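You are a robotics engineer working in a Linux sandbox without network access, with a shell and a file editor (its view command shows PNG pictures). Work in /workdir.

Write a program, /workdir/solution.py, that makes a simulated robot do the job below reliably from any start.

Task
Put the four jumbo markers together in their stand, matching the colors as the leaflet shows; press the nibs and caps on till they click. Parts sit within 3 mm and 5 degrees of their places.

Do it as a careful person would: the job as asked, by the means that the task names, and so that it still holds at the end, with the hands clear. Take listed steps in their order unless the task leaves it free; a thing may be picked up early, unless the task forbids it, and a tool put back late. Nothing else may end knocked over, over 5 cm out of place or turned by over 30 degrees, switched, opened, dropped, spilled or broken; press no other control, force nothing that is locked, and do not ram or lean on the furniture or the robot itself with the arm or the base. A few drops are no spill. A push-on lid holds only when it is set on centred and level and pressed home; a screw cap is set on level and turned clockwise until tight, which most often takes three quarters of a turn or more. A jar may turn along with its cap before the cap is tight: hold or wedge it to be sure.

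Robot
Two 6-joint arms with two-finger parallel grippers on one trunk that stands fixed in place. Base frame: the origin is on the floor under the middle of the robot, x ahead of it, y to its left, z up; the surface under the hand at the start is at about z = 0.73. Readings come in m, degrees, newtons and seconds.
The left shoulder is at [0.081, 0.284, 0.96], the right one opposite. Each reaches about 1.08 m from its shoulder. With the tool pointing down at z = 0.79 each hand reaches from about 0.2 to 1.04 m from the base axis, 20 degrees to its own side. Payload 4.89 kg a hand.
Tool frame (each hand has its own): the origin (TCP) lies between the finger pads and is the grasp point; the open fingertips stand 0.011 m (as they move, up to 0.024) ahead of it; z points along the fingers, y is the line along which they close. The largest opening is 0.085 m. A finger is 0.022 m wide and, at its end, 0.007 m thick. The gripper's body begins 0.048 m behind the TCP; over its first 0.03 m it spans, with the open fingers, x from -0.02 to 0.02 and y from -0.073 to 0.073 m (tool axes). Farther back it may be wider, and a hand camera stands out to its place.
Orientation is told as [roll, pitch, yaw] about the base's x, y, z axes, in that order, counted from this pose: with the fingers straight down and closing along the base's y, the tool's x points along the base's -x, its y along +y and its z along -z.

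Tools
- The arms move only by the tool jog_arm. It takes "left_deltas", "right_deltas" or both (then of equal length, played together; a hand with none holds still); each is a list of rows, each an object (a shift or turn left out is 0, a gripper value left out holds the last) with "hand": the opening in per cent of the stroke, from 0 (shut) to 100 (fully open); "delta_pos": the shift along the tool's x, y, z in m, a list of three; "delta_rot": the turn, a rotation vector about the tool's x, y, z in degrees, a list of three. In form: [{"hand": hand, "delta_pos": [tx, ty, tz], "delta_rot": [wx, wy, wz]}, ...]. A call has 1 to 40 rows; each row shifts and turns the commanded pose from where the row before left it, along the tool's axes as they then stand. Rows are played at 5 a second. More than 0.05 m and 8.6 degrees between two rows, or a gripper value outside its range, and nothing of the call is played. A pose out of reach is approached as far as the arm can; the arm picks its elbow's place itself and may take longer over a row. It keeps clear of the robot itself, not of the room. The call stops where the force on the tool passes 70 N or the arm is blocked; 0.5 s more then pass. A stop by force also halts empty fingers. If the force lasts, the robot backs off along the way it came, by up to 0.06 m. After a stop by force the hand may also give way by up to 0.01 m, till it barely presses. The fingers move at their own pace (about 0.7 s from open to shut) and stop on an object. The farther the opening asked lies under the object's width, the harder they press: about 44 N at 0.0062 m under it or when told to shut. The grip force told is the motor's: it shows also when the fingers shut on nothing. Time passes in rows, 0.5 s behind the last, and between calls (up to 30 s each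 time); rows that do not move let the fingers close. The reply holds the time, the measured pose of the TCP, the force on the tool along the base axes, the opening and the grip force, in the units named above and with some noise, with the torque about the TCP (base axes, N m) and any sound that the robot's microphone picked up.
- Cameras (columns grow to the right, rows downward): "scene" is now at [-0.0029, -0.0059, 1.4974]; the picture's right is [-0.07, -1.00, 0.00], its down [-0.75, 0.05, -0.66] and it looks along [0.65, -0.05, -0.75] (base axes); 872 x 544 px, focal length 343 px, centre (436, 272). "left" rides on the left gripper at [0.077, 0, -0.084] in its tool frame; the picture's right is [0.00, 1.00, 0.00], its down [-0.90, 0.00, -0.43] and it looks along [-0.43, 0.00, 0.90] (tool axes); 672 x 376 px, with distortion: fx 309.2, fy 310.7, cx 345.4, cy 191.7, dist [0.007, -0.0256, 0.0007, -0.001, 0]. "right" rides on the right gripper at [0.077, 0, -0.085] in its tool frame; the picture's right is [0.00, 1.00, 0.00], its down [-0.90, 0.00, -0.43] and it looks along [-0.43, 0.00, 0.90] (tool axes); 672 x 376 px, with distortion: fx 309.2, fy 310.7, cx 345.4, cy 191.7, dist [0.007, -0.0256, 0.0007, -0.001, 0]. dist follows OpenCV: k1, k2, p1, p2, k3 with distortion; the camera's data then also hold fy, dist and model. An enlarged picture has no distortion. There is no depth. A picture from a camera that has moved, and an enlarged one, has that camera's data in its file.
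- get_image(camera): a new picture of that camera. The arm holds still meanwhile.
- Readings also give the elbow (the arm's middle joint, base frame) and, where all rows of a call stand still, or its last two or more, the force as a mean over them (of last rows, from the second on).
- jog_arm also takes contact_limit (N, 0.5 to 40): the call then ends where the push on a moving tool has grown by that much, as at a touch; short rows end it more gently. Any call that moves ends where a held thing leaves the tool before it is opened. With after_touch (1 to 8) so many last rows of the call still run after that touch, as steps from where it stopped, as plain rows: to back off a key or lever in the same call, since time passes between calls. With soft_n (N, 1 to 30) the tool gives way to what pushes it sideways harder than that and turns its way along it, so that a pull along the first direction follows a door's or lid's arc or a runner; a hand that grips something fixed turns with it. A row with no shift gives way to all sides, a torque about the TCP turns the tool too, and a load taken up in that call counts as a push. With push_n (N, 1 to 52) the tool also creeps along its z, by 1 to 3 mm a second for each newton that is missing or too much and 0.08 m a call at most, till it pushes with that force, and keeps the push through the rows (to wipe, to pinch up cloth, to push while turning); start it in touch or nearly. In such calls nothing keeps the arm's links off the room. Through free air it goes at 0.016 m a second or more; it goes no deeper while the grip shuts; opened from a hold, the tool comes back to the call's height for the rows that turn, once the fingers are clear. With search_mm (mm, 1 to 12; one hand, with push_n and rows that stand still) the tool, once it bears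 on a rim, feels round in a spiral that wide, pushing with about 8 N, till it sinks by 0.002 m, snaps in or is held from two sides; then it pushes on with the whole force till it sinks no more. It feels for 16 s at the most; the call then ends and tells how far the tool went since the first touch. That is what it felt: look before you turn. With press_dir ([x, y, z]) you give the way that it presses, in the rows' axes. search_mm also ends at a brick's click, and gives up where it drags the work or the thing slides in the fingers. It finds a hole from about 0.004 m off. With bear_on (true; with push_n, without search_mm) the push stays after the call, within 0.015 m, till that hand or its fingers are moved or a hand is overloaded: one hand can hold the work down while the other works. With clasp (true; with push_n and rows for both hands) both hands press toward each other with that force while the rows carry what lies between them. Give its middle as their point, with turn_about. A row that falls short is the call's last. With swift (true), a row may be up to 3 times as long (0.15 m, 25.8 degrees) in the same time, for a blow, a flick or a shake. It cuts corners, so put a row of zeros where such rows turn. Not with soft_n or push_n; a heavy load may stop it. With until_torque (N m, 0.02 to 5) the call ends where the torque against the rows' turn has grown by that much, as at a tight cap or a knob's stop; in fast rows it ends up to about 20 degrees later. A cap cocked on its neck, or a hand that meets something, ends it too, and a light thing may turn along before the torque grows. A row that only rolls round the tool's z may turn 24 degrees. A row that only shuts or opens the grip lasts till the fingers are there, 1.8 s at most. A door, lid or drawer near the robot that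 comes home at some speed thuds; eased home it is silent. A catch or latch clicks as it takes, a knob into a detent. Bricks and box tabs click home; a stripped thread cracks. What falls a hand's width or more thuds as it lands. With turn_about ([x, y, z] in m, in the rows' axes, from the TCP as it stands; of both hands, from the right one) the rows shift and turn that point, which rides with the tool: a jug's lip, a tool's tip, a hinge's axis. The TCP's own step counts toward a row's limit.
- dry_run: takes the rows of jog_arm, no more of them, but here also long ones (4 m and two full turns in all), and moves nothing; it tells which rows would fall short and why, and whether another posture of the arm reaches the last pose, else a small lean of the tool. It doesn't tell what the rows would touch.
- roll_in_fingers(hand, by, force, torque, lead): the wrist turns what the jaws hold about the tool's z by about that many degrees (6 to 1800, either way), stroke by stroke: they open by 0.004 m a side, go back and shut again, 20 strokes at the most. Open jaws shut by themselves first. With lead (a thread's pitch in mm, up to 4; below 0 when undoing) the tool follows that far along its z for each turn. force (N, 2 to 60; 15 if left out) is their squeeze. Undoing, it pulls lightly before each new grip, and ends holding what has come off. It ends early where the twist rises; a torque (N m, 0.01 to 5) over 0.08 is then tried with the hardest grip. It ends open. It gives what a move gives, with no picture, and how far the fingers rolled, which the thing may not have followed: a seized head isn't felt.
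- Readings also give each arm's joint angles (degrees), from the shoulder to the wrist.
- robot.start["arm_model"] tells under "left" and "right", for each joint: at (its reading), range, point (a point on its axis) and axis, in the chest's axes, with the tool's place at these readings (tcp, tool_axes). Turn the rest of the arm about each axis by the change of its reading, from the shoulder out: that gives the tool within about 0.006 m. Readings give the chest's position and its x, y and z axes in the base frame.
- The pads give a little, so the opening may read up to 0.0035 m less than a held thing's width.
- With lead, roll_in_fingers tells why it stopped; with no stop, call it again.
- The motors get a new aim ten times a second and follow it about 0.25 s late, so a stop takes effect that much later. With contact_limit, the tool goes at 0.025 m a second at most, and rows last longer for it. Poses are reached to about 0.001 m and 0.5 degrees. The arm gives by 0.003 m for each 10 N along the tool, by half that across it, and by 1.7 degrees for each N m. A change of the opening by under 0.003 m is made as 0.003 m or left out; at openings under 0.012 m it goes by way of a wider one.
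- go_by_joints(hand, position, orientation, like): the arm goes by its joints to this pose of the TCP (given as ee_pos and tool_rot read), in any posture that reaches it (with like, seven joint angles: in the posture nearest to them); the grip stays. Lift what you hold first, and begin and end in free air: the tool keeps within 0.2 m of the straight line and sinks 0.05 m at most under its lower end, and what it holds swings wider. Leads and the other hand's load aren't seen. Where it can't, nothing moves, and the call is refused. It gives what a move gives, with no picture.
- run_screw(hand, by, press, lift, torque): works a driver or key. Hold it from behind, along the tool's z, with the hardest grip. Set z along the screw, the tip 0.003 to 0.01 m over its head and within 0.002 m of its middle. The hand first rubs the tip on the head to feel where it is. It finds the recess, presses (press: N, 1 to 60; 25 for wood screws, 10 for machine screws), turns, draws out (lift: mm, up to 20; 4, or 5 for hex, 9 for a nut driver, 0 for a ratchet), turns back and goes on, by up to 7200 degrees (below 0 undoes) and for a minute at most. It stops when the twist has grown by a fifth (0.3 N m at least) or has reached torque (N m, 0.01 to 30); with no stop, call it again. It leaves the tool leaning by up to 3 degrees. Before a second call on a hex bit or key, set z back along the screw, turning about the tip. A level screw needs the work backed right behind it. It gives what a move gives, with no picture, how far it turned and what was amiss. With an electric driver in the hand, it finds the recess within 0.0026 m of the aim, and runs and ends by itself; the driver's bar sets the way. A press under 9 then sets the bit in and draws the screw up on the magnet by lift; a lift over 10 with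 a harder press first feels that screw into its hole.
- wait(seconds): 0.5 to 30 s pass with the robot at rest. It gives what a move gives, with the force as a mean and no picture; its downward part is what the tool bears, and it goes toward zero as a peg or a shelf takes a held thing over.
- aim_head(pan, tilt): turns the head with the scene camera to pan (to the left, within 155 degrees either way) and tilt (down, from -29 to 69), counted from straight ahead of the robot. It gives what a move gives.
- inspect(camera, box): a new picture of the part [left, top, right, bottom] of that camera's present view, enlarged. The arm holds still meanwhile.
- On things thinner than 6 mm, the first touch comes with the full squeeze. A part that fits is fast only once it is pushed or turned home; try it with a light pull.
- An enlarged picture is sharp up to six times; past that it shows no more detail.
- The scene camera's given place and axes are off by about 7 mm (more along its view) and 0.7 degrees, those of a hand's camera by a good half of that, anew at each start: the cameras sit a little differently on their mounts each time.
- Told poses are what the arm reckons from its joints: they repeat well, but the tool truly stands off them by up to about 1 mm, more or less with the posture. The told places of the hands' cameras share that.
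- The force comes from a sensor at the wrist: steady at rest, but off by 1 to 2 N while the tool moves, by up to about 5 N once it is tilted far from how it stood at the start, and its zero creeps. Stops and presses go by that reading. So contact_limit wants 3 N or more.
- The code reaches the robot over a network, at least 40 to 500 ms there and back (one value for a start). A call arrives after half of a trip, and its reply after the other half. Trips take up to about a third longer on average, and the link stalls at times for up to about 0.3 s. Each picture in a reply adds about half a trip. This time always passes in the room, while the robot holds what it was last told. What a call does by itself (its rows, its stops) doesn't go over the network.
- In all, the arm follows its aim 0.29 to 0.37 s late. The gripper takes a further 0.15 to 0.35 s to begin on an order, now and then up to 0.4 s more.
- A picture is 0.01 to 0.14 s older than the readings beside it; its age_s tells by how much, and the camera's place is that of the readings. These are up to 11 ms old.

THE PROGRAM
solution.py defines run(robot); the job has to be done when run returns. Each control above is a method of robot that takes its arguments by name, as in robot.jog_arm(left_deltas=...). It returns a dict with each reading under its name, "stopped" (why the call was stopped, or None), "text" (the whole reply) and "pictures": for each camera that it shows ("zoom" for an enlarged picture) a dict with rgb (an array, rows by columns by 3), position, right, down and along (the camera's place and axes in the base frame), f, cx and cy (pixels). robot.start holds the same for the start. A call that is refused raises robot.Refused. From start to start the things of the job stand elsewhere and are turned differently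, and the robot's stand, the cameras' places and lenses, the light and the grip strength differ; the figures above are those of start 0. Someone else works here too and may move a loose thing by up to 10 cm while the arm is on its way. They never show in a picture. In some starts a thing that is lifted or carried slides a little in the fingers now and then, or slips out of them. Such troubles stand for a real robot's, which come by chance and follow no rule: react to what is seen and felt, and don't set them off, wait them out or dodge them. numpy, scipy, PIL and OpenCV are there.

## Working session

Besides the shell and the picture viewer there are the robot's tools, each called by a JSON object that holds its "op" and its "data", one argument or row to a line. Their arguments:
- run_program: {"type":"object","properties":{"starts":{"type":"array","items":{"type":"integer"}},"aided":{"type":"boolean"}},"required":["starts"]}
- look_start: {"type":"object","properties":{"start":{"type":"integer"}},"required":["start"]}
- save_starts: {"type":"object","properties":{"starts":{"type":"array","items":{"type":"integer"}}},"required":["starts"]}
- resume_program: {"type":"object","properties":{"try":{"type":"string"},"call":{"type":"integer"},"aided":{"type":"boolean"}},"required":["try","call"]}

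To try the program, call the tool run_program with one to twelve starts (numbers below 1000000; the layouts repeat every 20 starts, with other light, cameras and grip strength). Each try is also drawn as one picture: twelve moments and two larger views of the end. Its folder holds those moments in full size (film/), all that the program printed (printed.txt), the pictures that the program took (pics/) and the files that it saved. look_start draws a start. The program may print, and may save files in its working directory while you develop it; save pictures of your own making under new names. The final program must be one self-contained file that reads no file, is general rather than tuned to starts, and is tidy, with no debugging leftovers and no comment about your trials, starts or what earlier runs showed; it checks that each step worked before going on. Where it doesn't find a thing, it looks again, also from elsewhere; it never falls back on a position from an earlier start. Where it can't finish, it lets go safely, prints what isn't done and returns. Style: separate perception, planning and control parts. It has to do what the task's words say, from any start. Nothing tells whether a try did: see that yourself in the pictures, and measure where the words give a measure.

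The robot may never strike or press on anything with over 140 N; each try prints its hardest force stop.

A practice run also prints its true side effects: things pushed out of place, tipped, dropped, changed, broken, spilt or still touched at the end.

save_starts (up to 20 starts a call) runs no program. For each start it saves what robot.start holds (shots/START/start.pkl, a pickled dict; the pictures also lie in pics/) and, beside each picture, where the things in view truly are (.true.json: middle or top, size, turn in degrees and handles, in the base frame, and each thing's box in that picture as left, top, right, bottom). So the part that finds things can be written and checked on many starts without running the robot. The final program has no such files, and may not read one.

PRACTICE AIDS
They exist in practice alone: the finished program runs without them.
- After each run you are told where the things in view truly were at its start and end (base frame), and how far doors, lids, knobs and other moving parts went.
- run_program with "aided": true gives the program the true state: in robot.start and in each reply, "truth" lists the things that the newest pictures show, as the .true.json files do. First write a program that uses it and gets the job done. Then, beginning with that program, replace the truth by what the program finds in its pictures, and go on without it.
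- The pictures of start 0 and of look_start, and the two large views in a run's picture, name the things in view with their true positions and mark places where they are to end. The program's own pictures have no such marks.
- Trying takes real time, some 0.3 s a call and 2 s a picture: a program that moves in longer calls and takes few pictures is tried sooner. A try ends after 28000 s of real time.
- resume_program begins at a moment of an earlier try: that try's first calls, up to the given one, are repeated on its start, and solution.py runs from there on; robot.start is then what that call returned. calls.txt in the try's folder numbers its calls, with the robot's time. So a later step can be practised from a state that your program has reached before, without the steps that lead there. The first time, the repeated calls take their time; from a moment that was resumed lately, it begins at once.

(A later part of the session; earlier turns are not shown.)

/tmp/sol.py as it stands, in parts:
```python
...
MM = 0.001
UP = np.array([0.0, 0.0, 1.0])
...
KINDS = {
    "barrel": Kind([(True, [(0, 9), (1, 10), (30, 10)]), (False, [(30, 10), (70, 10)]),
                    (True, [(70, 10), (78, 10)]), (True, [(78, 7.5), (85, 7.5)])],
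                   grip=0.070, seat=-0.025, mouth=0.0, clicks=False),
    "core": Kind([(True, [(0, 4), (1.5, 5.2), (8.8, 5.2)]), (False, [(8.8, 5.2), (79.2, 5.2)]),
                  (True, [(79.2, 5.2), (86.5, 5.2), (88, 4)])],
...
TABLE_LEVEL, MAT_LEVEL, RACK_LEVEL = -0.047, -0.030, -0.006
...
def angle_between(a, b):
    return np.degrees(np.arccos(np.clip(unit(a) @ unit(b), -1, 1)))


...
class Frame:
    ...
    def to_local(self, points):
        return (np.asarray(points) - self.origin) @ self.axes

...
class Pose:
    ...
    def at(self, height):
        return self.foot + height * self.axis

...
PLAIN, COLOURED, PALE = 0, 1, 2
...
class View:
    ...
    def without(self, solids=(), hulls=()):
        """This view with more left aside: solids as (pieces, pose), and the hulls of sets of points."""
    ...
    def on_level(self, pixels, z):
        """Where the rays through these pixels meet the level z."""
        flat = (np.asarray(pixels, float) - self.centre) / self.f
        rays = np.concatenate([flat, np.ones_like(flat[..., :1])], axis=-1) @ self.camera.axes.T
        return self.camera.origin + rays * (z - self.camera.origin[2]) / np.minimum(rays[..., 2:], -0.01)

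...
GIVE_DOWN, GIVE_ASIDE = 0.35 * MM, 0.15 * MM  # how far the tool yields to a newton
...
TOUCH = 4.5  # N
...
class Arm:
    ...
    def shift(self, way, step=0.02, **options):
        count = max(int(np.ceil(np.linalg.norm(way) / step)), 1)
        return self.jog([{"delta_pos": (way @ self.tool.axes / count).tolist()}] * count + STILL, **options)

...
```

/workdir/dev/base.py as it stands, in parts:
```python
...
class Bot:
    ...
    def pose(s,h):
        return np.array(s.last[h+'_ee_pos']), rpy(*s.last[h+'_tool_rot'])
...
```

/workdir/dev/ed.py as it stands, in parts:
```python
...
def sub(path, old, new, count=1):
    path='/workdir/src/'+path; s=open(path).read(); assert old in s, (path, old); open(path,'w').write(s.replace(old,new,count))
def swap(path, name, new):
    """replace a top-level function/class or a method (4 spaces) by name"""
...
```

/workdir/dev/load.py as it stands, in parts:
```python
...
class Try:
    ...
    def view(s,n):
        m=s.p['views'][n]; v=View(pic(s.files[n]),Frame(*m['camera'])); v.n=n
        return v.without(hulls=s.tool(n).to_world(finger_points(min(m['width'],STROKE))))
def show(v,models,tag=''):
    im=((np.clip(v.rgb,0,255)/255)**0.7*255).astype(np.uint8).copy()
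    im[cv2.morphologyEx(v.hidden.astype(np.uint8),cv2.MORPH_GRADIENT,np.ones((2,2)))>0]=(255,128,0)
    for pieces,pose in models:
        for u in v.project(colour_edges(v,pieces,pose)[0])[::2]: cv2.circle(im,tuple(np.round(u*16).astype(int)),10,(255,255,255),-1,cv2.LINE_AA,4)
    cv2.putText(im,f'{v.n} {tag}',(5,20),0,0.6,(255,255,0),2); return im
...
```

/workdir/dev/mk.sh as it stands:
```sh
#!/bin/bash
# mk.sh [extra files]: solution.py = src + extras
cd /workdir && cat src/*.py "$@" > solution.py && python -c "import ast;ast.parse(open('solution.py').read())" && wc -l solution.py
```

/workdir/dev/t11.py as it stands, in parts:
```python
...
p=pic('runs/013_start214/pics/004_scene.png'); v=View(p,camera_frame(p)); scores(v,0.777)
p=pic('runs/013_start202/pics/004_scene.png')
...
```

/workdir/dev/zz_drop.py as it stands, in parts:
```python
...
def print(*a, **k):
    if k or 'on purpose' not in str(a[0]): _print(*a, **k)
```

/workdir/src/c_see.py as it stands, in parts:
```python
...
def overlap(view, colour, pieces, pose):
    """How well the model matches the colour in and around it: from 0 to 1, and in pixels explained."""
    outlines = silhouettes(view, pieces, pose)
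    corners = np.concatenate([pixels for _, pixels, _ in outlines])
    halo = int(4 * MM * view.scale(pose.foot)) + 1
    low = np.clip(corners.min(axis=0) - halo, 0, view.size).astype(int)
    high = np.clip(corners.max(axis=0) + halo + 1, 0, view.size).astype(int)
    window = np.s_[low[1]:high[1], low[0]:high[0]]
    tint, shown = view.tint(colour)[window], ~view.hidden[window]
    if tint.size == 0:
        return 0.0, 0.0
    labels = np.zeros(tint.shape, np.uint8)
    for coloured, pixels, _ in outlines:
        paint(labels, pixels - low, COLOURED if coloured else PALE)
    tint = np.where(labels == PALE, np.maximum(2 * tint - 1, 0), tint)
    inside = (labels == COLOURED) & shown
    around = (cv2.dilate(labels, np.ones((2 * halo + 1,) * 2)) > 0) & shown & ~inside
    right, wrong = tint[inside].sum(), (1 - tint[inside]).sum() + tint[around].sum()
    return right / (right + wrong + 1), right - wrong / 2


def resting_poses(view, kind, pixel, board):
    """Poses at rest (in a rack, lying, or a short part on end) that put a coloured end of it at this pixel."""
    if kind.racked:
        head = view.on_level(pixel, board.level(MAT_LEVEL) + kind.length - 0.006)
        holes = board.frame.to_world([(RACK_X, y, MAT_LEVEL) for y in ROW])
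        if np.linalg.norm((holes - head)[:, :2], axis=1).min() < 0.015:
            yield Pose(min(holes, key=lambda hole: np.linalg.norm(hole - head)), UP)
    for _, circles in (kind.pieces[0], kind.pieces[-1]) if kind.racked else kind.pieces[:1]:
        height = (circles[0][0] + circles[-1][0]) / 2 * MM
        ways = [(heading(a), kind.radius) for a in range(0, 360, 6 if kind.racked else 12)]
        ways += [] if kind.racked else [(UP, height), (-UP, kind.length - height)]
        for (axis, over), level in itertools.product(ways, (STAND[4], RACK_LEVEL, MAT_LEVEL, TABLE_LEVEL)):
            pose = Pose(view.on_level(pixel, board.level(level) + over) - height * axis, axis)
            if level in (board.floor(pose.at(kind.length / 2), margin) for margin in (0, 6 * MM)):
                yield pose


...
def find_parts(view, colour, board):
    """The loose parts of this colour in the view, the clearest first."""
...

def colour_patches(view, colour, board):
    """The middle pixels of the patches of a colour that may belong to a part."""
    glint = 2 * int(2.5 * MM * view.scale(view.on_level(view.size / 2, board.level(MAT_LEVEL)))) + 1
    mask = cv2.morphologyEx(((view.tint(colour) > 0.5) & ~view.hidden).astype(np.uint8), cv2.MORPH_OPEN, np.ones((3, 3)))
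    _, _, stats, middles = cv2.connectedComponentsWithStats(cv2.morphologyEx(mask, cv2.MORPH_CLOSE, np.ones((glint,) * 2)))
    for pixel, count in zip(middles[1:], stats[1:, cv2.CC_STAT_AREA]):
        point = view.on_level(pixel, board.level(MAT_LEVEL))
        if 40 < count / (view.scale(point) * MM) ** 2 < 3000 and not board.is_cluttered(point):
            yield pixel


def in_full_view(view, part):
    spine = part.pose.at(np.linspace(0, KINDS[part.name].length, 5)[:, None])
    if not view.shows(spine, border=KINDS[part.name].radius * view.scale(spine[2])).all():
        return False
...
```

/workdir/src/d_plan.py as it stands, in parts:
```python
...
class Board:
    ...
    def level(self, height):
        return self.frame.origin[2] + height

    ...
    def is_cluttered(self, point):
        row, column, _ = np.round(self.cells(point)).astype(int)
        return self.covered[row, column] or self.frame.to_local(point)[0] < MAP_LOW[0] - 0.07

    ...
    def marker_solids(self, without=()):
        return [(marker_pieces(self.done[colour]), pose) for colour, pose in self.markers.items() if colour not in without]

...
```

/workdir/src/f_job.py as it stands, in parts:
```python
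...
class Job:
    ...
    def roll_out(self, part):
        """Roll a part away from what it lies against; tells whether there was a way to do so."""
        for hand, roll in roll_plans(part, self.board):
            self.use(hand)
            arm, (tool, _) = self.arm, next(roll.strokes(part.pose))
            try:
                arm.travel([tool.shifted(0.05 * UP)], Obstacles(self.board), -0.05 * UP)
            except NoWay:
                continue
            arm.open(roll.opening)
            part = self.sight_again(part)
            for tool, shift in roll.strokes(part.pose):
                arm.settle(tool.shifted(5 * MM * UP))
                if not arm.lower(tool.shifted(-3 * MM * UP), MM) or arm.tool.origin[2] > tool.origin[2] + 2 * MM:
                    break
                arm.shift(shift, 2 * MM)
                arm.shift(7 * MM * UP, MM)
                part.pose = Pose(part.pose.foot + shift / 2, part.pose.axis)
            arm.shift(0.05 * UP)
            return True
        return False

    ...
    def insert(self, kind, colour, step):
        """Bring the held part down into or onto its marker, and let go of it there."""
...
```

```bash
cd /workdir; cat dev/z_debug.py dev/zz_drop.py; cat dev/load.py dev/t26.py dev/lg.sh; ls runs
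```

```text
# ---------------- dev wrapper (not part of the final program)
import time as _time, pickle as _pickle, traceback as _tb
np.set_printoptions(precision=1, suppress=True, linewidth=200)
_D = dict(job=None, n=0, calls=0, truth={}, views={}, depth=0, tag='')
def _log(*a):
    t = _D['job'].link.readings['t'] if _D['job'] else 0
    with open('log.txt', 'a') as f: print(f"{t:6.1f} #{_D['calls']:<4}", *a, file=f)
_NAMES = dict(barrel='jumbo barrel', core='ink core', nib='jumbo nib', cap='jumbo cap')
def _true(name, colour):
    return _D['truth'].get(f'{colour} {_NAMES[name]}')
def _err(name, colour, pose):
    t = _true(name, colour)
    return '' if t is None or t['call'] < _D['calls'] - 1 else f"err {(pose.at(KINDS[name].length / 2) - t['centre']) * 1000} tilt {t['tilt']}"
def _b(p): return _D['job'].board.frame.to_local(p) * 1000
def _ps(pose): return f"{_b(pose.foot)} az {azimuth(pose.axis):.0f} lean {angle_between(pose.axis, UP):.1f}"
def _wrap(owner, name, after=None, before=None):
    old = getattr(owner, name) if owner else globals()[name]
    def new(*a, **k):
        if before: before(*a, **k)
        r = old(*a, **k)
        if after: after(r, *a, **k)
        return r
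    setattr(owner, name, new) if owner else globals().__setitem__(name, new)
def _called(r, link, control, **k):
    _D['calls'] += 1
    t = r.get('truth')
    if t is not None and r.get('pictures'):
        for x in (t['things'] if isinstance(t, dict) else t): _D['truth'][x['name']] = dict(x, call=_D['calls'])
    extra = [l[:150] for l in r['text'].split('\n') if not l.startswith(('left', 'right', 'chest', 'head', 't:', 'truth'))]
    if control == 'dry_run':
        if 'short' in r['text']: _log('  dry', r['text'][:200])
    elif control == 'jog_arm':
        h = 'left' if 'left_deltas' in k else 'right'
        if _D['depth'] or r['stopped'] or extra:
            a = _D['job'].arms[h]
            _log('   ', h[0], _b(a.tool.origin) if _D['job'].board else '', tool_angles(a.tool.axes), 'F', a.force, 'w %.1f' % (a.width * 1000), [x[:6] for x in k if 'deltas' not in x], (r['stopped'] or '')[:70].replace('the force on the tool changed', 'touch'), [e for e in extra if not e.startswith('stopped')])
_wrap(Link, 'call', _called)
def _looked(v, arm, target, width):
    v.n = _D['calls']; _D['views'][v.n] = dict(camera=(v.camera.origin, v.camera.axes), tool=(arm.tool.origin, arm.tool.axes), width=arm.width, hand=arm.hand)
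_wrap(Arm, 'look', _looked)
def _draw(tag, views, models):
    for v in views:
        im = np.clip(v.rgb, 0, 255) / 255; im = (im ** 0.7 * 255).astype(np.uint8).copy()
        im[cv2.morphologyEx(v.hidden.astype(np.uint8), cv2.MORPH_GRADIENT, np.ones((2, 2))) > 0] = (255, 128, 0)
        for pieces, pose in models:
            p, n = colour_edges(v, pieces, pose)
            for u in v.project(p)[::2]: cv2.circle(im, tuple(np.round(u * 16).astype(int)), 10, (255, 255, 255), -1, cv2.LINE_AA, 4)
        cv2.putText(im, f'{v.n} {tag}', (5, 20), 0, 0.6, (255, 255, 0), 2)
        cv2.imwrite(f'o_{v.n:04d}_{tag.split()[0]}.jpg', im[..., ::-1], [1, 85])
def _deep(d):
    def f(*a, **k): _D['depth'] += d
    return f
for _n in ('feed', 'ease'):
    _wrap(Arm, _n, _deep(-1), lambda arm, *a, _n=_n: (_log('  ' + _n, *[np.round(x, 4) for x in a]), _deep(1)()))
_wrap(Job, '__init__', lambda r, job, robot: _D.update(job=job))
_wrap(Job, 'find_board', lambda r, job: _log('board', job.board.frame.origin * 1000, job.board.yaw))
_wrap(None, 'calibrate', lambda r, s, *a: _log('cal', [len(o) for _, _, o in s], r[0].origin * 1000, r[1].origin * 1000, 'res %.2f' % (r[2] * 1000)))
def _noted(seen, job, view):
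    _log(' seen', view.n, '; '.join(f"{c[0]}{n[:2]} {p.share:.2f}" for (n, c), p in seen.items()))
    for (n, c), p in seen.items():
        t = _true(n, c)
        if t and np.linalg.norm(p.pose.at(KINDS[n].length / 2) - t['centre']) > 0.005: _log('   !! wrong', n, c, _ps(p.pose), _err(n, c, p.pose))
    _draw('seen', [view], [(KINDS[n].pieces, p.pose) for (n, c), p in seen.items()])
_wrap(Job, 'note_parts', _noted)
def _oriented(p, views, parts, board):
    k = KINDS[p.name]
    hol = [(v.n, e, np.round(np.array(hollowness(v, p.colour, q), float), 2).item()) for v in views for e, q in (('foot', p.pose), ('head', p.pose.flipped(k.length))) if angle_between(v.camera.origin - q.foot, -q.axis) < 75] if p.name == 'cap' else ''
    _log(' orient', p.colour, p.name, _ps(p.pose), '%.2f' % p.share, _err(p.name, p.colour, p.pose), hol); _draw('orient', views, [(k.pieces, p.pose)])
    _D.setdefault('orient', []).append(([v.n for v in views], p.name, p.colour, p.pose.foot, p.pose.axis))
_wrap(None, 'orient', _oriented)
def _refined(p, views, part, board, level=0):
    if len(views) == 1 and part.share:
        _log(' refine', views[0].n, _ps(p.pose), 'moved', (p.pose.at(KINDS[p.name].grip) - part.pose.at(KINDS[p.name].grip)) * 1000, '%.2f' % p.share, _err(p.name, p.colour, p.pose)); _draw('ready', views, [(KINDS[p.name].pieces, p.pose)])
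_wrap(None, 'refine', _refined)
_wrap(Job, 'pick', lambda r, job, p, g: _log(' picked w %.1f g %.0f' % (job.arm.width * 1000, job.arm.reading('grasp_force'))), lambda job, p, g: _log(' pick', job.arm.hand, f'w {g.width*1000:.0f} play {g.play*1000:.0f} h {g.height*1000:.0f} yaw {g.yaw:.0f} tilt {g.tilt:.0f} roll {g.roll}'))
def _inhand(r, view, tool, colour, kind, held):
    name = [n for n in KINDS if KINDS[n] is kind][0]; w = r[0].moved_by(tool); o = held.moved_by(tool)
    _log(' held', view.n, 'foot change', (w.foot - o.foot) * 1000, 'axis', np.degrees(w.axis - o.axis), '%.2f' % r[1], _err(name, colour, w)); _draw('held', [view], [(kind.pieces, w)])
_wrap(None, 'pose_in_hand', _inhand)
def _marked(r, views, colour, step, exp):
    m = KINDS[STEPS[step]].mouth
    _log(' target', views[-1].n, _b(r[0].at(m)), 'change', (r[0].at(m) - exp.at(m)) * 1000, 'lean', np.degrees(r[0].axis[:2]), '%.2f' % r[1]); _draw('target', views, [(marker_pieces(step), r[0])])
_wrap(None, 'marker_pose', _marked)
def _seated(r, views, colour, name, exp):
    k = KINDS[name]; t = _true(name, colour)
    _log(' seating', views[0].n, _b(r[0].foot), 'lean', np.degrees(r[0].axis[:2]), 'proud', None if r[1] is None else round(r[1] * 1000, 2), 'true', t and (round((t['centre'][2] - k.length / 2 - k.seat - 0.777) * 1000, 1), t['tilt']))
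    _draw('seating', views, [(marker_pieces(STEPS.index(name) + 1), Pose(r[0].at(r[1] or 0), r[0].axis))])
_wrap(None, 'seating', _seated)
_wrap(Job, 'assemble', None, lambda job, n, c, a: (_D.update(depth=0), _log('==', c, n, a)))
_wrap(Job, 'lay_down', lambda r, job: _log(' laid down'))
_wrap(Job, 'press_home', None, lambda job, *a: _log(' top press'))
_wrap(Setback, '__init__', None, lambda s, *a: _log('noway' if isinstance(s, NoWay) else 'SETBACK', *a[:not isinstance(s, NoWay)]))
_wrap(Arm, 'touch_point', lambda r, arm, rest, level: _log(' rim', (r - arm.load.held.moved_by(arm.tool).foot) * 1000, 'foot', _b(arm.load.held.moved_by(arm.tool).foot)))
_run = run
def run(robot):
    t0 = _time.process_time()
    try: _run(robot)
    except Exception: _log('CRASH', _tb.format_exc()); print('CRASH', _tb.format_exc()[-300:])
    finally:
        _log('end cpu %.0f' % (_time.process_time() - t0))
        j = _D['job']
        _pickle.dump(dict(views=_D['views'], orient=_D.get('orient'), board=j.board and (j.board.frame.origin, j.board.frame.axes, j.board.slots)), open('dbg.pkl', 'wb'))
_wrap(Job, 'roll_out', lambda r, job, p: (_deep(-1)(), _log(' rolled', r)), lambda job, p: (_deep(1)(), _log(' roll_out', _ps(p.pose))))


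# ---------------- dev experiment: the robot drops / misplaces parts itself, then recovers them
_X = {}
_insert = Job.insert
_EDGES = dict(matfar=lambda r, u: (0.135 + r, 0.33 * np.sign(u), 90, MAT_LEVEL), groove=lambda r, u: (0.135 + r, 0.12 * u, 90, MAT_LEVEL),
    leaflet=lambda r, u: (0.16 + r, 0.12 * u, 90, MAT_LEVEL), matnear=lambda r, u: (-0.185 - r, 0.3 * u, 90, MAT_LEVEL),
    matside=lambda r, u: (-0.08, (0.37 + r) * np.sign(u), 0, MAT_LEVEL), standnear=lambda r, u: (-0.027 - r, 0.03 * u, 90, 0), standfar=lambda r, u: (0.027 + r, 0.03 * u, 90, 0),
    racknear=lambda r, u: (0.052 - r, 0.24 * np.sign(u), 90, RACK_LEVEL), rackfar=lambda r, u: (0.088 + r, 0.24 * np.sign(u), 90, RACK_LEVEL))
def _mess(job, kind, colour, step):
    rng, arm, board = _X['rng'], job.arm, job.board
    todo = _X['todo'].get((STEPS[step], colour))
    if not todo: return _insert(job, kind, colour, step)
    what, held, tag = todo.pop(0), arm.load.held, []
    def goals():
        for _ in range(40):
            if what == 'drop':
                y = HANDS[arm.hand] * rng.uniform(0, 0.2); x = rng.uniform(-0.04, 0.07)
                tag[:] = ['drop', round(x, 3), round(y, 3)]
                yield tool_for(held, Pose(board.frame.to_world([x, y, rng.uniform(0.1, 0.14)]), unit(UP + rng.normal(0, 0.08, 3))), board.yaw)
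            else:
                e = rng.choice(list(_EDGES)); x, y, az, top = _EDGES[e](kind.radius + 2 * MM, HANDS[arm.hand] * rng.uniform(0, 1))
                axis = heading(board.yaw + az + rng.choice([0, 180])); pose = Pose(board.frame.to_world([x, y, top + kind.radius + 2 * MM]) - axis * kind.length / 2, axis)
                for yaw in (0, 180):
                    t = tool_for(held, pose, azimuth(axis) + yaw); tag[:] = [e, round(x, 3), round(y, 3)]
                    if angle_between(t.axes[:, 2], -UP) < 62 and clearance(arm.hand, t, hand_spheres(arm.width + 0.006), Obstacles(board)) > 2 * MM: yield t.shifted(0.04 * UP)
    goal = arm.travel(goals(), Obstacles(board))
    if what != 'drop': arm.settle(goal.shifted(-0.04 * UP))
    _log('MESS', STEPS[step], colour, *tag)
    arm.open(arm.width + 0.006); arm.shift(0.04 * UP)
    raise Setback('(messed up on purpose)')
Job.insert = _mess
def _work(self):
    self.find_board()
    _X['rng'] = rng = np.random.default_rng(int(abs(self.board.frame.origin[0]) * 1e6))
    _X['todo'] = {(n, str(c)): ['drop', 'edge'] for n in STEPS[:2] for c in rng.permutation(COLOURS)[:2]}
    self.find_board = lambda: None
    self.order = lambda name: Job.order(self, name) if name in STEPS[:2] else []
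    _old_work(self)
_old_work, Job.work = Job.work, _work
ROUNDS = 8
_print = print
def print(*a, **k):
    if k or 'on purpose' not in str(a[0]): _print(*a, **k)
import sys,json,glob,types,pickle,numpy as np,cv2,time
from PIL import Image
src=''.join(open(f).read() for f in sorted(glob.glob('/workdir/src/*.py')))
open('/tmp/sol.py','w').write(src); sys.path.insert(0,'/tmp'); sys.dont_write_bytecode=True
import sol
from sol import *
def pic(png,meta=None):
    d=dict(meta or json.load(open(png[:-4]+'.json')))
    for k in ('position','right','down','along'): d[k]=np.array(d[k],float)
    d['rgb']=np.array(Image.open(png).convert('RGB')); return d
class Try:
    def __init__(s,d):
        s.d=d; s.p=pickle.load(open(d+'/dbg.pkl','rb')); o,a,sl=s.p['board']
        p=pic(sorted(glob.glob(d+'/pics/*_scene.png'))[-1]); v=View(p,camera_frame(p)); st,_=stand_from_rings(next(find_rings(v,0.777)))
        s.files=dict(zip(sorted(s.p['views']),sorted(glob.glob(d+'/pics/*_zoom.png'),key=lambda f:int(f.split('/')[-1].split('_')[0]))[-len(s.p['views']):]))
        s.heights=clutter_heights(v,st); s.board=Board(Frame(o,a),sl,s.heights)
    def tool(s,n): return Frame(*s.p['views'][n]['tool'])
    def view(s,n):
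        m=s.p['views'][n]; v=View(pic(s.files[n]),Frame(*m['camera'])); v.n=n
        return v.without(hulls=s.tool(n).to_world(finger_points(min(m['width'],STROKE))))
def show(v,models,tag=''):
    im=((np.clip(v.rgb,0,255)/255)**0.7*255).astype(np.uint8).copy()
    im[cv2.morphologyEx(v.hidden.astype(np.uint8),cv2.MORPH_GRADIENT,np.ones((2,2)))>0]=(255,128,0)
    for pieces,pose in models:
        for u in v.project(colour_edges(v,pieces,pose)[0])[::2]: cv2.circle(im,tuple(np.round(u*16).astype(int)),10,(255,255,255),-1,cv2.LINE_AA,4)
    cv2.putText(im,f'{v.n} {tag}',(5,20),0,0.6,(255,255,0),2); return im
def montage(ims,cols,sc=0.7,out='/tmp/m.png'):
    ims=[cv2.resize(i,None,fx=sc,fy=sc,interpolation=cv2.INTER_AREA) for i in ims]
    h=max(i.shape[0] for i in ims); w=max(i.shape[1] for i in ims)
    M=np.zeros((h*((len(ims)+cols-1)//cols),w*cols,3),np.uint8)
    for k,i in enumerate(ims): M[k//cols*h:k//cols*h+i.shape[0],k%cols*w:k%cols*w+i.shape[1]]=i
    Image.fromarray(M).save(out)
np.set_printoptions(precision=1,suppress=True,linewidth=170)
from load import *
s=pickle.load(open('shots/0/start.pkl','rb')); print([ (j['at'],j['range']) for j in s['arm_model']['right']['joints']] if 'joints' in s['arm_model']['right'] else s['arm_model']['right'])
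b=Try('runs/018_start247').board
for yaw in (0,60,150,175,-175,-150,-60):
    print(yaw,[ (lambda p:None if p is None else round(p[0]))(arm_posture('right',Frame(b.frame.to_world([-0.122,-0.3929,0.0222]),tool_axes(yaw,t)))) for t in (0,-45,45)],end='; ')
T=Try('runs/018_start241'); b=T.board; b.done.update(blue=2,yellow=1); v=T.view(668).without(b.marker_solids()); k=KINDS['core']
print()
for px in colour_patches(v,'yellow',b): print('patch',b.frame.to_local(v.on_level(px,0.752))*1000)
ax=heading(-87); true=Pose(np.array([0.557,-0.353,0.7522])-ax*0.044,ax); g=refine([v],Sighting('core','yellow',true,0),b); print(g.share,overlap(v,'yellow',k.pieces,g.pose),sample(v.tint('yellow'),v.project(g.pose.at(np.array([[.004],[.02],[.044],[.07],[.084]]))))*10, v.scale(true.foot))
n,_,st,mid=cv2.connectedComponentsWithStats((v.tint('yellow')>0.5).astype(np.uint8)); print([(int(a),m.round().tolist()) for a,m in zip(st[1:,4],mid[1:]) if a>5])
#!/bin/bash
# lg.sh try from to : compact log between sim times
awk -v a=${2:-0} -v b=${3:-99999} '$1>=a && $1<=b' /workdir/runs/$1/log.txt | grep -v "seen \|!! wrong" | grep -v "^ *[0-9.]* #[0-9]* *[lr] \[\|  ease\|  feed" | tr -s ' ' | cut -c1-${4:-170}
002_start1
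003_start0
004_start2
005_start2
006_start2
007_start2
008_start101
008_start103
008_start107
008_start112
008_start114
008_start119
009_start101
010_start103
010_start107
010_start112
010_start114
011_start112
012_start201
013_start201
013_start202
013_start203
013_start207
013_start212
013_start214
015_start202
015_start204
015_start210
015_start214
016_start220
016_start222
016_start225
016_start226
016_start228
016_start229
016_start233
016_start234
016_start235
016_start236
016_start237
016_start238
017_start241
017_start243
017_start244
017_start247
017_start250
017_start251
017_start252
017_start257
018_start241
018_start247
```

```bash
cd /workdir; python dev/t26.py 2>&1 | tail -8; grep -n "MESS\|SETBACK" runs/018_start24*/log.txt | cut -c1-150; dev/lg.sh 018_start241 0 9999 | grep -n -A12 "roll_out" | head -40
```

```text
{'at': [6.66, 17.75, 0.0, 79.7, 97.45, 90.05, 6.62], 'range': [[-170.0, 170.0], [-95.0, 112.0], [0.0, 0.0], [2.0, 164.0], [-66.0, 273.0], [-170.0, 170.0], [-175.0, 175.0]], 'point': [[0.06, -0.42, 0.0], [0.044, -0.2829, 0.0], [0.044, -0.2829, 0.0], [0.1879, -0.398, 0.4048], [0.5739, -0.353, 0.354], [0.5592, -0.2268, 0.354], [0.6586, -0.2153, 0.254]], 'axis': [[0.0, 0.0, 1.0], [-0.116, 0.9933, 0.0], [0.0, 0.0, 0.0], [-0.116, 0.9933, 0.0], [0.116, -0.9933, 0.0], [-0.9933, -0.116, 0.0], [0.0001, -0.0009, -1.0]], 'slides': [False, False, False, False, False, False, False], 'tcp': [0.6586, -0.2154, 0.1119], 'tool_axes': [[-1.0, -0.0007, -0.0001], [-0.0007, 1.0, -0.0009], [0.0001, -0.0009, -1.0]]}
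0 [0, -1, -3]; 60 [60, 50, 61]; 150 [150, 159, 155]; 175 [None, None, None]; -175 [-175, -181, None]; -150 [-150, -159, -157]; -60 [-60, -51, -54]; 
patch [  33.4 -413.2  -24.4]
patch [  42.1 -205.8  -24.4]
0.9302325581395349 (np.float32(0.52585614), np.float32(87.9216)) [10.   5.7  5.7  5.8 10. ] 927.5957983602908
[(509, [609.0, 191.0]), (70, [559.0, 191.0]), (491, [651.0, 196.0]), (8, [572.0, 202.0]), (729, [182.0, 218.0]), (670, [376.0, 227.0]), (44, [203.0, 264.0]), (8, [186.0, 278.0]), (6, [182.0, 288.0])]
runs/018_start241/log.txt:10:  74.5 #55   MESS barrel pink drop 0.048 0.007
runs/018_start241/log.txt:12:  77.8 #57   SETBACK (messed up on purpose)
runs/018_start241/log.txt:33: 143.4 #105  MESS barrel green drop 0.008 0.142
runs/018_start241/log.txt:35: 146.3 #107  SETBACK (messed up on purpose)
runs/018_start241/log.txt:62: 244.0 #174  MESS barrel pink groove 0.147 -0.021
runs/018_start241/log.txt:63: 247.5 #176  SETBACK (messed up on purpose)
runs/018_start241/log.txt:84: 315.9 #226  SETBACK it is nowhere to be seen
runs/018_start241/log.txt:92: 339.0 #241  SETBACK the fingers have no room to take it
runs/018_start241/log.txt:113: 417.8 #290  SETBACK it is nowhere to be seen
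runs/018_start241/log.txt:121: 441.2 #305  SETBACK the fingers have no room to take it
runs/018_start241/log.txt:142: 521.2 #354  SETBACK it is nowhere to be seen
runs/018_start241/log.txt:150: 544.7 #369  SETBACK the fingers have no room to take it
runs/018_start241/log.txt:171: 623.5 #418  SETBACK it is nowhere to be seen
runs/018_start241/log.txt:179: 646.6 #433  SETBACK the fingers have no room to take it
runs/018_start241/log.txt:199: 725.4 #482  SETBACK it is nowhere to be seen
runs/018_start241/log.txt:207: 748.8 #497  SETBACK the fingers have no room to take it
runs/018_start241/log.txt:227: 828.7 #546  SETBACK it is nowhere to be seen
runs/018_start241/log.txt:235: 851.9 #561  SETBACK the fingers have no room to take it
runs/018_start241/log.txt:258: 931.0 #610  SETBACK it is nowhere to be seen
runs/018_start241/log.txt:263: 955.5 #625  MESS core yellow drop 0.038 -0.155
runs/018_start241/log.txt:265: 958.8 #627  SETBACK (messed up on purpose)
runs/018_start241/log.txt:301:1066.2 #707  SETBACK it is nowhere to be seen
runs/018_start241/log.txt:323:1131.6 #756  SETBACK it is nowhere to be seen
runs/018_start241/log.txt:344:1200.3 #805  SETBACK it is nowhere to be seen
runs/018_start241/log.txt:365:1267.1 #854  SETBACK it is nowhere to be seen
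runs/018_start241/log.txt:383:1335.2 #903  SETBACK it is nowhere to be seen
runs/018_start241/log.txt:406:1401.9 #952  SETBACK it is nowhere to be seen
runs/018_start241/log.txt:427:1469.8 #1001 SETBACK it is nowhere to be seen
runs/018_start247/log.txt:11:  66.6 #50   MESS barrel pink drop 0.036 0.089
runs/018_start247/log.txt:13:  69.8 #52   SETBACK (messed up on purpose)
runs/018_start247/log.txt:35: 135.5 #102  MESS barrel green drop -0.007 0.103
runs/018_start247/log.txt:37: 138.3 #104  SETBACK (messed up on purpose)
runs/018_start247/log.txt:64: 220.3 #167  MESS barrel pink matside -0.08 0.382
runs/018_start247/log.txt:65: 223.1 #169  SETBACK (messed up on purpose)
runs/018_start247/log.txt:89: 321.2 #229  MESS barrel green matnear -0.197 -0.272
runs/018_start247/log.txt:90: 323.9 #231  SETBACK (messed up on purpose)
runs/018_start247/log.txt:140: 485.9 #353  MESS core pink drop 0.002 -0.173
runs/018_start247/log.txt:142: 489.1 #355  SETBACK (messed up on purpose)
runs/018_start247/log.txt:147: 507.8 #368  MESS core yellow drop 0.055 -0.066
runs/018_start247/log.txt:149: 510.6 #370  SETBACK (messed up on purpose)
runs/018_start247/log.txt:184: 641.1 #464  MESS core pink matside -0.08 -0.377
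runs/018_start247/log.txt:185: 643.8 #466  SETBACK (messed up on purpose)
runs/018_start247/log.txt:269: 815.5 #573  SETBACK it couldn't be brought into the open
runs/018_start247/log.txt:404:1072.7 #724  SETBACK it couldn't be brought into the open
runs/018_start247/log.txt:486:1233.5 #826  SETBACK it couldn't be brought into the open
runs/018_start247/log.txt:611:1475.6 #967  SETBACK it couldn't be brought into the open
runs/018_start247/log.txt:692:1671.0 #1072 SETBACK it couldn't be brought into the open
runs/018_start247/log.txt:802:1889.2 #1200 SETBACK it couldn't be brought into the open
runs/018_start247/log.txt:894:2086.2 #1316 SETBACK it couldn't be brought into the open
runs/018_start247/log.txt:981:2266.4 #1421 SETBACK it couldn't be brought into the open
runs/018_start247/log.txt:1071:2450.3 #1534 SETBACK it couldn't be brought into the open
runs/018_start247/log.txt:1080:2476.5 #1553 SETBACK stopped in row 9 (right hand): the arm was blocked; the commanded pose is now the measured one
runs/018_start247/log.txt:1198:2681.3 #1678 SETBACK it couldn't be brought into the open
runs/018_start247/log.txt:1341:2919.3 #1831 SETBACK it couldn't be brought into the open
44: 339.0 #241 roll_out [150.9 -62. -36.9] az 92 lean 89.6
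45- 339.0 #241 rolled False
46- 339.0 #241 SETBACK the fingers have no room to take it
47- 354.6 #242 == green barrel 2
48- 361.0 #248 seating 245 [ 0.7 -28.1 -0.4] lean [-0.1 -1.4] proud None true (-5.5, 0)
49- 417.8 #290 SETBACK it is nowhere to be seen
50- 420.9 #291 == pink barrel 3
51- 427.3 #297 seating 294 [ 0.4 84. -0.4] lean [-0.4 -0.4] proud None true (-54.5, 90)
52- 441.2 #305 orient pink barrel [150.9 -61.9 -36.6] az 92 lean 89.6 0.88 err [0.2 0.7 0.1] tilt 90 
53: 441.2 #305 roll_out [150.9 -61.9 -36.6] az 92 lean 89.6
54- 441.2 #305 rolled False
55- 441.2 #305 SETBACK the fingers have no room to take it
56- 456.9 #306 == green barrel 3
57- 463.3 #312 seating 309 [ 0.9 -28. -0.5] lean [-0.3 -1. ] proud None true (-5.5, 0)
58- 521.2 #354 SETBACK it is nowhere to be seen
59- 524.3 #355 == pink barrel 4
60- 530.9 #361 seating 358 [ 0.7 83.8 -0.6] lean [-0.5 0. ] proud None true (-54.5, 90)
61- 544.7 #369 orient pink barrel [150.9 -61.9 -37. ] az 92 lean 89.5 0.88 err [ 0.2 0.7 -0.2] tilt 90 
62: 544.7 #369 roll_out [150.9 -61.9 -37. ] az 92 lean 89.5
63- 544.7 #369 rolled False
64- 544.7 #369 SETBACK the fingers have no room to take it
65- 560.6 #370 == green barrel 4
66- 567.0 #376 seating 373 [ 0.8 -28.2 -0.1] lean [-0.2 -1.1] proud None true (-5.5, 0)
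67- 623.5 #418 SETBACK it is nowhere to be seen
68- 626.6 #419 == pink barrel 5
69- 633.0 #425 seating 422 [ 0.4 84. -0.5] lean [-0.5 -0.2] proud None true (-54.5, 90)
70- 646.6 #433 orient pink barrel [151. -61.9 -36.6] az 92 lean 89.7 0.89 err [0.3 0.7 0.1] tilt 90 
71: 646.6 #433 roll_out [151. -61.9 -36.6] az 92 lean 89.7
72- 646.6 #433 rolled False
73- 646.6 #433 SETBACK the fingers have no room to take it
74- 662.2 #434 == green barrel 5
75- 668.5 #440 seating 437 [ 0.9 -28.2 -0.7] lean [-0.2 -1.4] proud None true (-5.5, 0)
76- 725.4 #482 SETBACK it is nowhere to be seen
77- 728.5 #483 == pink barrel 6
78- 735.0 #489 seating 486 [ 0.1 83.9 -0.2] lean [-0.3 -0. ] proud None true (-54.5, 90)
79- 748.8 #497 orient pink barrel [150.9 -62.1 -36.3] az 92 lean 89.8 0.85 err [0.2 0.4 0.2] tilt 90 
80: 748.8 #497 roll_out [150.9 -62.1 -36.3] az 92 lean 89.8
81- 748.8 #497 rolled False
82- 748.8 #497 SETBACK the fingers have no room to take it
83- 764.3 #498 == green barrel 6
```

```bash
cd /workdir; awk '$1>=643 && $1<=720' runs/018_start247/log.txt | grep -v "seen " | tr -s ' ' | cut -c1-170 | head -50; grep -n "seen" runs/018_start241/log.txt | awk -F: '$1>35 && $1<85' | cut -c1-120 | head -30
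```

```text
 643.8 #466 SETBACK (messed up on purpose)
 646.5 #467 == yellow core 1
 653.8 #474 seating 471 [-0.4 27.6 0.1] lean [ 0.1 -0.3] proud None true (-52.0, 90)
 672.2 #488 orient yellow core [ 55.2 -56.5 -23.7] az 99 lean 89.8 0.91 err [ 0.3 -0.5 0.3] tilt 90 
 672.2 #488 roll_out [ 55.2 -56.5 -23.7] az 99 lean 89.8
 677.4 #490 l [-251.5 362.9 424. ] [-0.5 -0.4 -0.2] F [-0.6 0.9 -0.6] w 85.2 [] []
 677.4 #490 noway
 681.6 #492 r [ 54.9 -12.2 51.4] [ 9.4 -0.2 0.1] F [ 0.1 -0.5 0.6] w 85.2 [] []
 683.0 #493 r [ 54.9 -12.5 51.5] [ 9.4 -0.2 0.1] F [ 0. -0.6 1. ] w 50.1 [] []
 683.0 #494 refine 494 [ 55. -56. -24.5] az 99 lean 89.6 moved [ 0.2 0.6 -0.5] 1.00 err [ 0.3 0.1 -0.3] tilt 90
 684.9 #495 r [ 55.7 -11.5 7.5] [ 8.9 0.2 -0. ] F [ 0.1 -0.3 0.4] w 50.1 [] []
 686.1 #496 r [ 55.7 -11.5 7.6] [9.4 0.2 0. ] F [ 0. -0.8 0.5] w 50.1 [] []
 687.4 #497 r [ 55. -11.4 7. ] [ 8.9 -0.3 0.1] F [-0.2 -0.9 0.7] w 50.1 [] []
 689.8 #498 r [ 56.2 -11. 1.6] [ 8.9 -0.2 0. ] F [0.3 0.1 1.1] w 50.1 ['contac'] stopped in row 9 (right hand): touch by as muc []
 691.4 #499 r [ 61. -10.8 1.5] [ 8.9 -0.2 0. ] F [ 0. -0.3 0.2] w 50.1 [] []
 693.9 #500 r [ 60.7 -10.7 8.4] [ 8.9 -0.2 0. ] F [ 0. -0.7 0. ] w 50.1 [] []
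 695.2 #501 r [ 55.3 -11.2 7.5] [ 8.9 -0.2 0. ] F [ 0. -0.8 0.1] w 50.1 [] []
 696.5 #502 r [ 54.9 -11.4 7.2] [ 9.3 0.2 -0. ] F [ 0.2 -0.4 0.5] w 50.1 [] []
 697.8 #503 r [ 56.1 -11.4 6.8] [8.8 0.2 0. ] F [ 0.2 -0.8 0.1] w 50.1 [] []
 700.3 #504 r [ 55.4 -11.3 1.6] [ 9.3 -0.4 -0. ] F [ 0.2 -0.4 1.1] w 50.1 ['contac'] stopped in row 10 (right hand): touch by as mu []
 702.2 #505 r [62.6 -9.5 1.8] [ 9.3 -0.3 -0. ] F [-0.2 -0.8 0.7] w 50.1 [] []
 704.7 #506 r [63.4 -9.6 7.9] [ 9.3 -0.3 -0. ] F [-0.4 -0.4 0. ] w 50.1 [] []
 706.4 #507 r [ 63.4 -10.2 58.8] [ 9.3 -0.3 -0. ] F [-0.3 -0.3 0.2] w 50.1 [] []
 706.4 #507 rolled True
 715.1 #514 orient yellow core [ 41. 30.5 -24.1] az -81 lean 90.0 0.90 err [-0.1 -0.4 -0.1] tilt 90 
 715.1 #514 roll_out [ 41. 30.5 -24.1] az -81 lean 90.0
54: 200.9 #151   seen 151 pca 0.98; pba 0.95; pni 0.94; yni 0.98; gni 0.80; gca 0.57; bni 0.95
56: 209.2 #157   seen 154 pba 0.94
57: 209.2 #157   seen 157 pba 0.98
66: 261.6 #187   seen 187 pca 1.00; pco 0.97; yca 1.00; yco 0.93; gco 1.00; bca 0.92; bco 1.00
67: 265.4 #190   seen 190 pca 1.00; pco 0.97; yca 1.00; yni 0.97; yco 1.00; gca 1.00; gni 0.58; bca 1.00
69: 272.3 #195   seen 195 pca 1.00; pni 0.94; yni 0.98; gni 0.95; gca 0.53; bni 0.91
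71: 276.2 #198   seen 198 pca 1.00; pni 0.94; yni 0.87; gni 0.96; gca 0.55; bco 1.00
74: 283.2 #203   seen 203 pba 0.77; pco 0.95; yca 1.00; yco 1.00; gca 1.00; gco 0.94; bco 1.00
76: 287.1 #206   seen 206 yca 0.98; gca 0.87; bca 1.00
77: 291.3 #209   seen 209 pba 0.90; pco 0.91; yca 0.98; yco 1.00; gca 0.87; gco 0.97; bca 1.00; bco 0.97
78: 296.4 #212   seen 212 pco 0.97; yca 0.89; gca 0.90; gco 0.97
79: 303.3 #217   seen 217 gni 0.98; bni 0.97
80: 306.7 #220   seen 220 pni 0.98; gni 0.93; bni 0.84
81: 311.0 #223   seen 223 pba 0.69; pni 0.92; gni 0.92; gca 0.64; bni 0.93
83: 315.9 #226   seen 226 bni 0.95
84: 315.9 #226  SETBACK it is nowhere to be seen
```

```bash
cd /workdir; cp -r src src_018; cat > /tmp/e.py <<'EOF'
import sys; sys.path.insert(0,'/workdir/dev')
from ed import *
sub('f_job.py','''                arm.shift(shift, 2 * MM)
''','''                arm.shift(-TOUCH * GIVE_DOWN * UP)
                arm.shift(shift, 2 * MM)
''')
sub('c_see.py','''    tint = np.where(labels == PALE, np.maximum(2 * tint - 1, 0), tint)
    inside = (labels == COLOURED) & shown
''','''    inside, pale = (labels == COLOURED) & shown, labels == PALE
    tint = np.where(pale, np.maximum(2 * tint - 1, 0) * min(1, inside.sum() / (pale.sum() + 1)), tint)
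''')
sub('c_see.py','''    """Poses at rest (in a rack, lying, or a short part on end) that put a coloured end of it at this pixel."""''',
'''    """Poses at rest (in a rack, lying or on end) that put a coloured end of the part at this pixel."""''')
sub('c_see.py','''        ways += [] if kind.racked else [(UP, height), (-UP, kind.length - height)]
''','''        ways += [(UP, height), (-UP, kind.length - height)] if kind.length < 10 * kind.radius else []
''')
swap('c_see.py','colour_patches','''def colour_patches(view, colour, board):
    """The middle pixels of the patches of a colour that may belong to a part."""
    scale = view.scale(view.on_level(view.size / 2, board.level(MAT_LEVEL)))
    glint, pixels = np.ones((2 * int(2.5 * MM * scale) + 1,) * 2), []
    for least in (0.5, 0.85):  # a core's body is faintly tinted, and may join its two ends
        mask = cv2.morphologyEx(((view.tint(colour) > least) & ~view.hidden).astype(np.uint8), cv2.MORPH_OPEN, np.ones((3, 3)))
        _, _, stats, middles = cv2.connectedComponentsWithStats(cv2.morphologyEx(mask, cv2.MORPH_CLOSE, glint))
        for pixel, count in zip(middles[1:], stats[1:, cv2.CC_STAT_AREA]):
            point = view.on_level(pixel, board.level(MAT_LEVEL))
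            new = all(np.linalg.norm(pixel - other) > 0.012 * scale for other in pixels)
            if new and 40 < count / (view.scale(point) * MM) ** 2 < 3000 and not board.is_cluttered(point):
                pixels.append(pixel)
    return pixels
''')
EOF
python /tmp/e.py; cat dev/ed.py; cat dev/t17.py; cat > dev/t27.py <<'EOF'
from load import *
T=Try('runs/018_start241'); b=T.board
def go(n,cols):
    v=T.view(n).without(b.marker_solids()); v.n=n; t=time.time(); out=[]
    for c in cols: out+=find_parts(v,c,b)
    print(n,'%.1fs'%(time.time()-t),[(p.colour[0]+p.name[:2],round(float(p.share),2),(b.frame.to_local(p.pose.at(KINDS[p.name].length/2))*1000).round().tolist(),round(angle_between(p.pose.axis,UP))) for p in out])
    return show(v,[(KINDS[p.name].pieces,p.pose) for p in out])
b.done.update(blue=1,yellow=1)
ims=[go(n,['green']) for n in (187,190,195,198,203,206,209,212,217,220,223,226)]
b.done.update(blue=2,yellow=1)
ims+=[go(n,['yellow']) for n in sorted(T.p['views']) if 655<n<708]
EOF
python dev/t27.py; grep -n "green jumbo barrel\|yellow ink core" -r runs/018_start241/*.txt | head
```

```text
import re
def sub(path, old, new, count=1):
    path='/workdir/src/'+path; s=open(path).read(); assert old in s, (path, old); open(path,'w').write(s.replace(old,new,count))
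def swap(path, name, new):
    """replace a top-level function/class or a method (4 spaces) by name"""
    path='/workdir/src/'+path; s=open(path).read()
    m=re.search(r'^( *)(?:def|class) '+name+r'\b', s, flags=re.M); assert m, name
    ind=m.group(1); rest=s[m.end():]
    e=re.search(r'\n+(?=^ {0,%d}\S)'%len(ind), rest, flags=re.M)
    end=m.end()+(e.start() if e else len(rest.rstrip('\n')))
    open(path,'w').write(s[:m.start()]+new.strip('\n')+s[end:])
from load import *
T=Try('runs/016_start237'); b=T.board; b.done['yellow']=1
for n in (333,339,342,345):
    v=T.view(n).without(b.marker_solids()); t=time.time()
    print(n,[(p.name,b.frame.to_local(p.pose.foot)*1000,round(azimuth(p.pose.axis)),round(p.share,2)) for p in find_parts(v,'yellow',b)],round(time.time()-t,1))
187 0.4s [('gca', 0.97, [103.0, -403.0, -37.0], 90), ('gco', 1.0, [70.0, -272.0, 14.0], 0)]
190 0.6s [('gca', 1.0, [105.0, -402.0, -37.0], 90), ('gba', 0.86, [6.0, 146.0, 12.0], 0)]
195 0.4s [('gni', 0.95, [26.0, 369.0, -20.0], 90), ('gba', 0.81, [6.0, 143.0, 12.0], 0)]
198 0.4s [('gni', 0.96, [31.0, 381.0, -37.0], 90), ('gca', 0.55, [30.0, 154.0, -13.0], 0)]
203 0.3s [('gca', 1.0, [104.0, -404.0, -37.0], 90), ('gco', 0.94, [69.0, -272.0, 14.0], 0)]
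206 0.2s [('gca', 0.87, [104.0, -403.0, -37.0], 90)]
209 0.7s [('gca', 0.87, [106.0, -404.0, -37.0], 90), ('gco', 0.97, [71.0, -272.0, 14.0], 0)]
212 0.4s [('gca', 0.9, [101.0, -403.0, -37.0], 90), ('gco', 0.97, [68.0, -270.0, 14.0], 0)]
217 0.6s [('gba', 0.94, [6.0, 142.0, 12.0], 0), ('gni', 0.98, [26.0, 369.0, -20.0], 90)]
220 0.4s [('gni', 0.93, [26.0, 369.0, -20.0], 90), ('gba', 0.72, [19.0, 113.0, -20.0], 90)]
223 0.4s [('gni', 0.92, [26.0, 369.0, -20.0], 90), ('gba', 0.67, [6.0, 143.0, 12.0], 0)]
226 0.2s [('gni', 0.96, [27.0, 368.0, -20.0], 90)]
656 0.1s [('yco', 1.0, [41.0, -208.0, -24.0], 91)]
659 0.3s [('yco', 0.9, [44.0, -208.0, -25.0], 90)]
662 0.0s []
665 0.0s []
668 0.3s [('yca', 1.0, [35.0, -417.0, -37.0], 90), ('yco', 0.93, [42.0, -206.0, -25.0], 90)]
671 0.4s [('yca', 1.0, [34.0, -415.0, -37.0], 90), ('yni', 0.63, [-142.0, 150.0, -20.0], 90), ('yco', 1.0, [43.0, -206.0, -25.0], 90)]
676 0.4s [('yni', 0.97, [-136.0, 123.0, -20.0], 90)]
679 0.5s [('yni', 0.86, [-137.0, 123.0, -20.0], 90), ('yca', 0.94, [128.0, 460.0, -37.0], 90), ('yco', 0.96, [70.0, -158.0, -1.0], 90)]
684 0.4s [('yca', 1.0, [34.0, -418.0, -37.0], 90), ('yco', 1.0, [41.0, -206.0, -25.0], 90)]
687 0.3s [('yca', 0.98, [35.0, -417.0, -37.0], 90), ('yco', 1.0, [43.0, -203.0, -25.0], 90)]
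690 0.4s [('yca', 0.96, [36.0, -417.0, -37.0], 90), ('yco', 0.85, [43.0, -207.0, -25.0], 90)]
693 0.3s [('yca', 0.89, [33.0, -419.0, -37.0], 90)]
698 0.0s []
701 0.1s [('yca', 1.0, [-140.0, 136.0, -13.0], 0), ('yco', 0.62, [-100.0, 130.0, -25.0], 90)]
704 0.1s []
707 0.0s []
```

```bash
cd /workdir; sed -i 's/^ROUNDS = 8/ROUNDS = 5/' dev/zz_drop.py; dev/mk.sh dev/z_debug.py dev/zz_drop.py
```

```text
1843 solution.py
```

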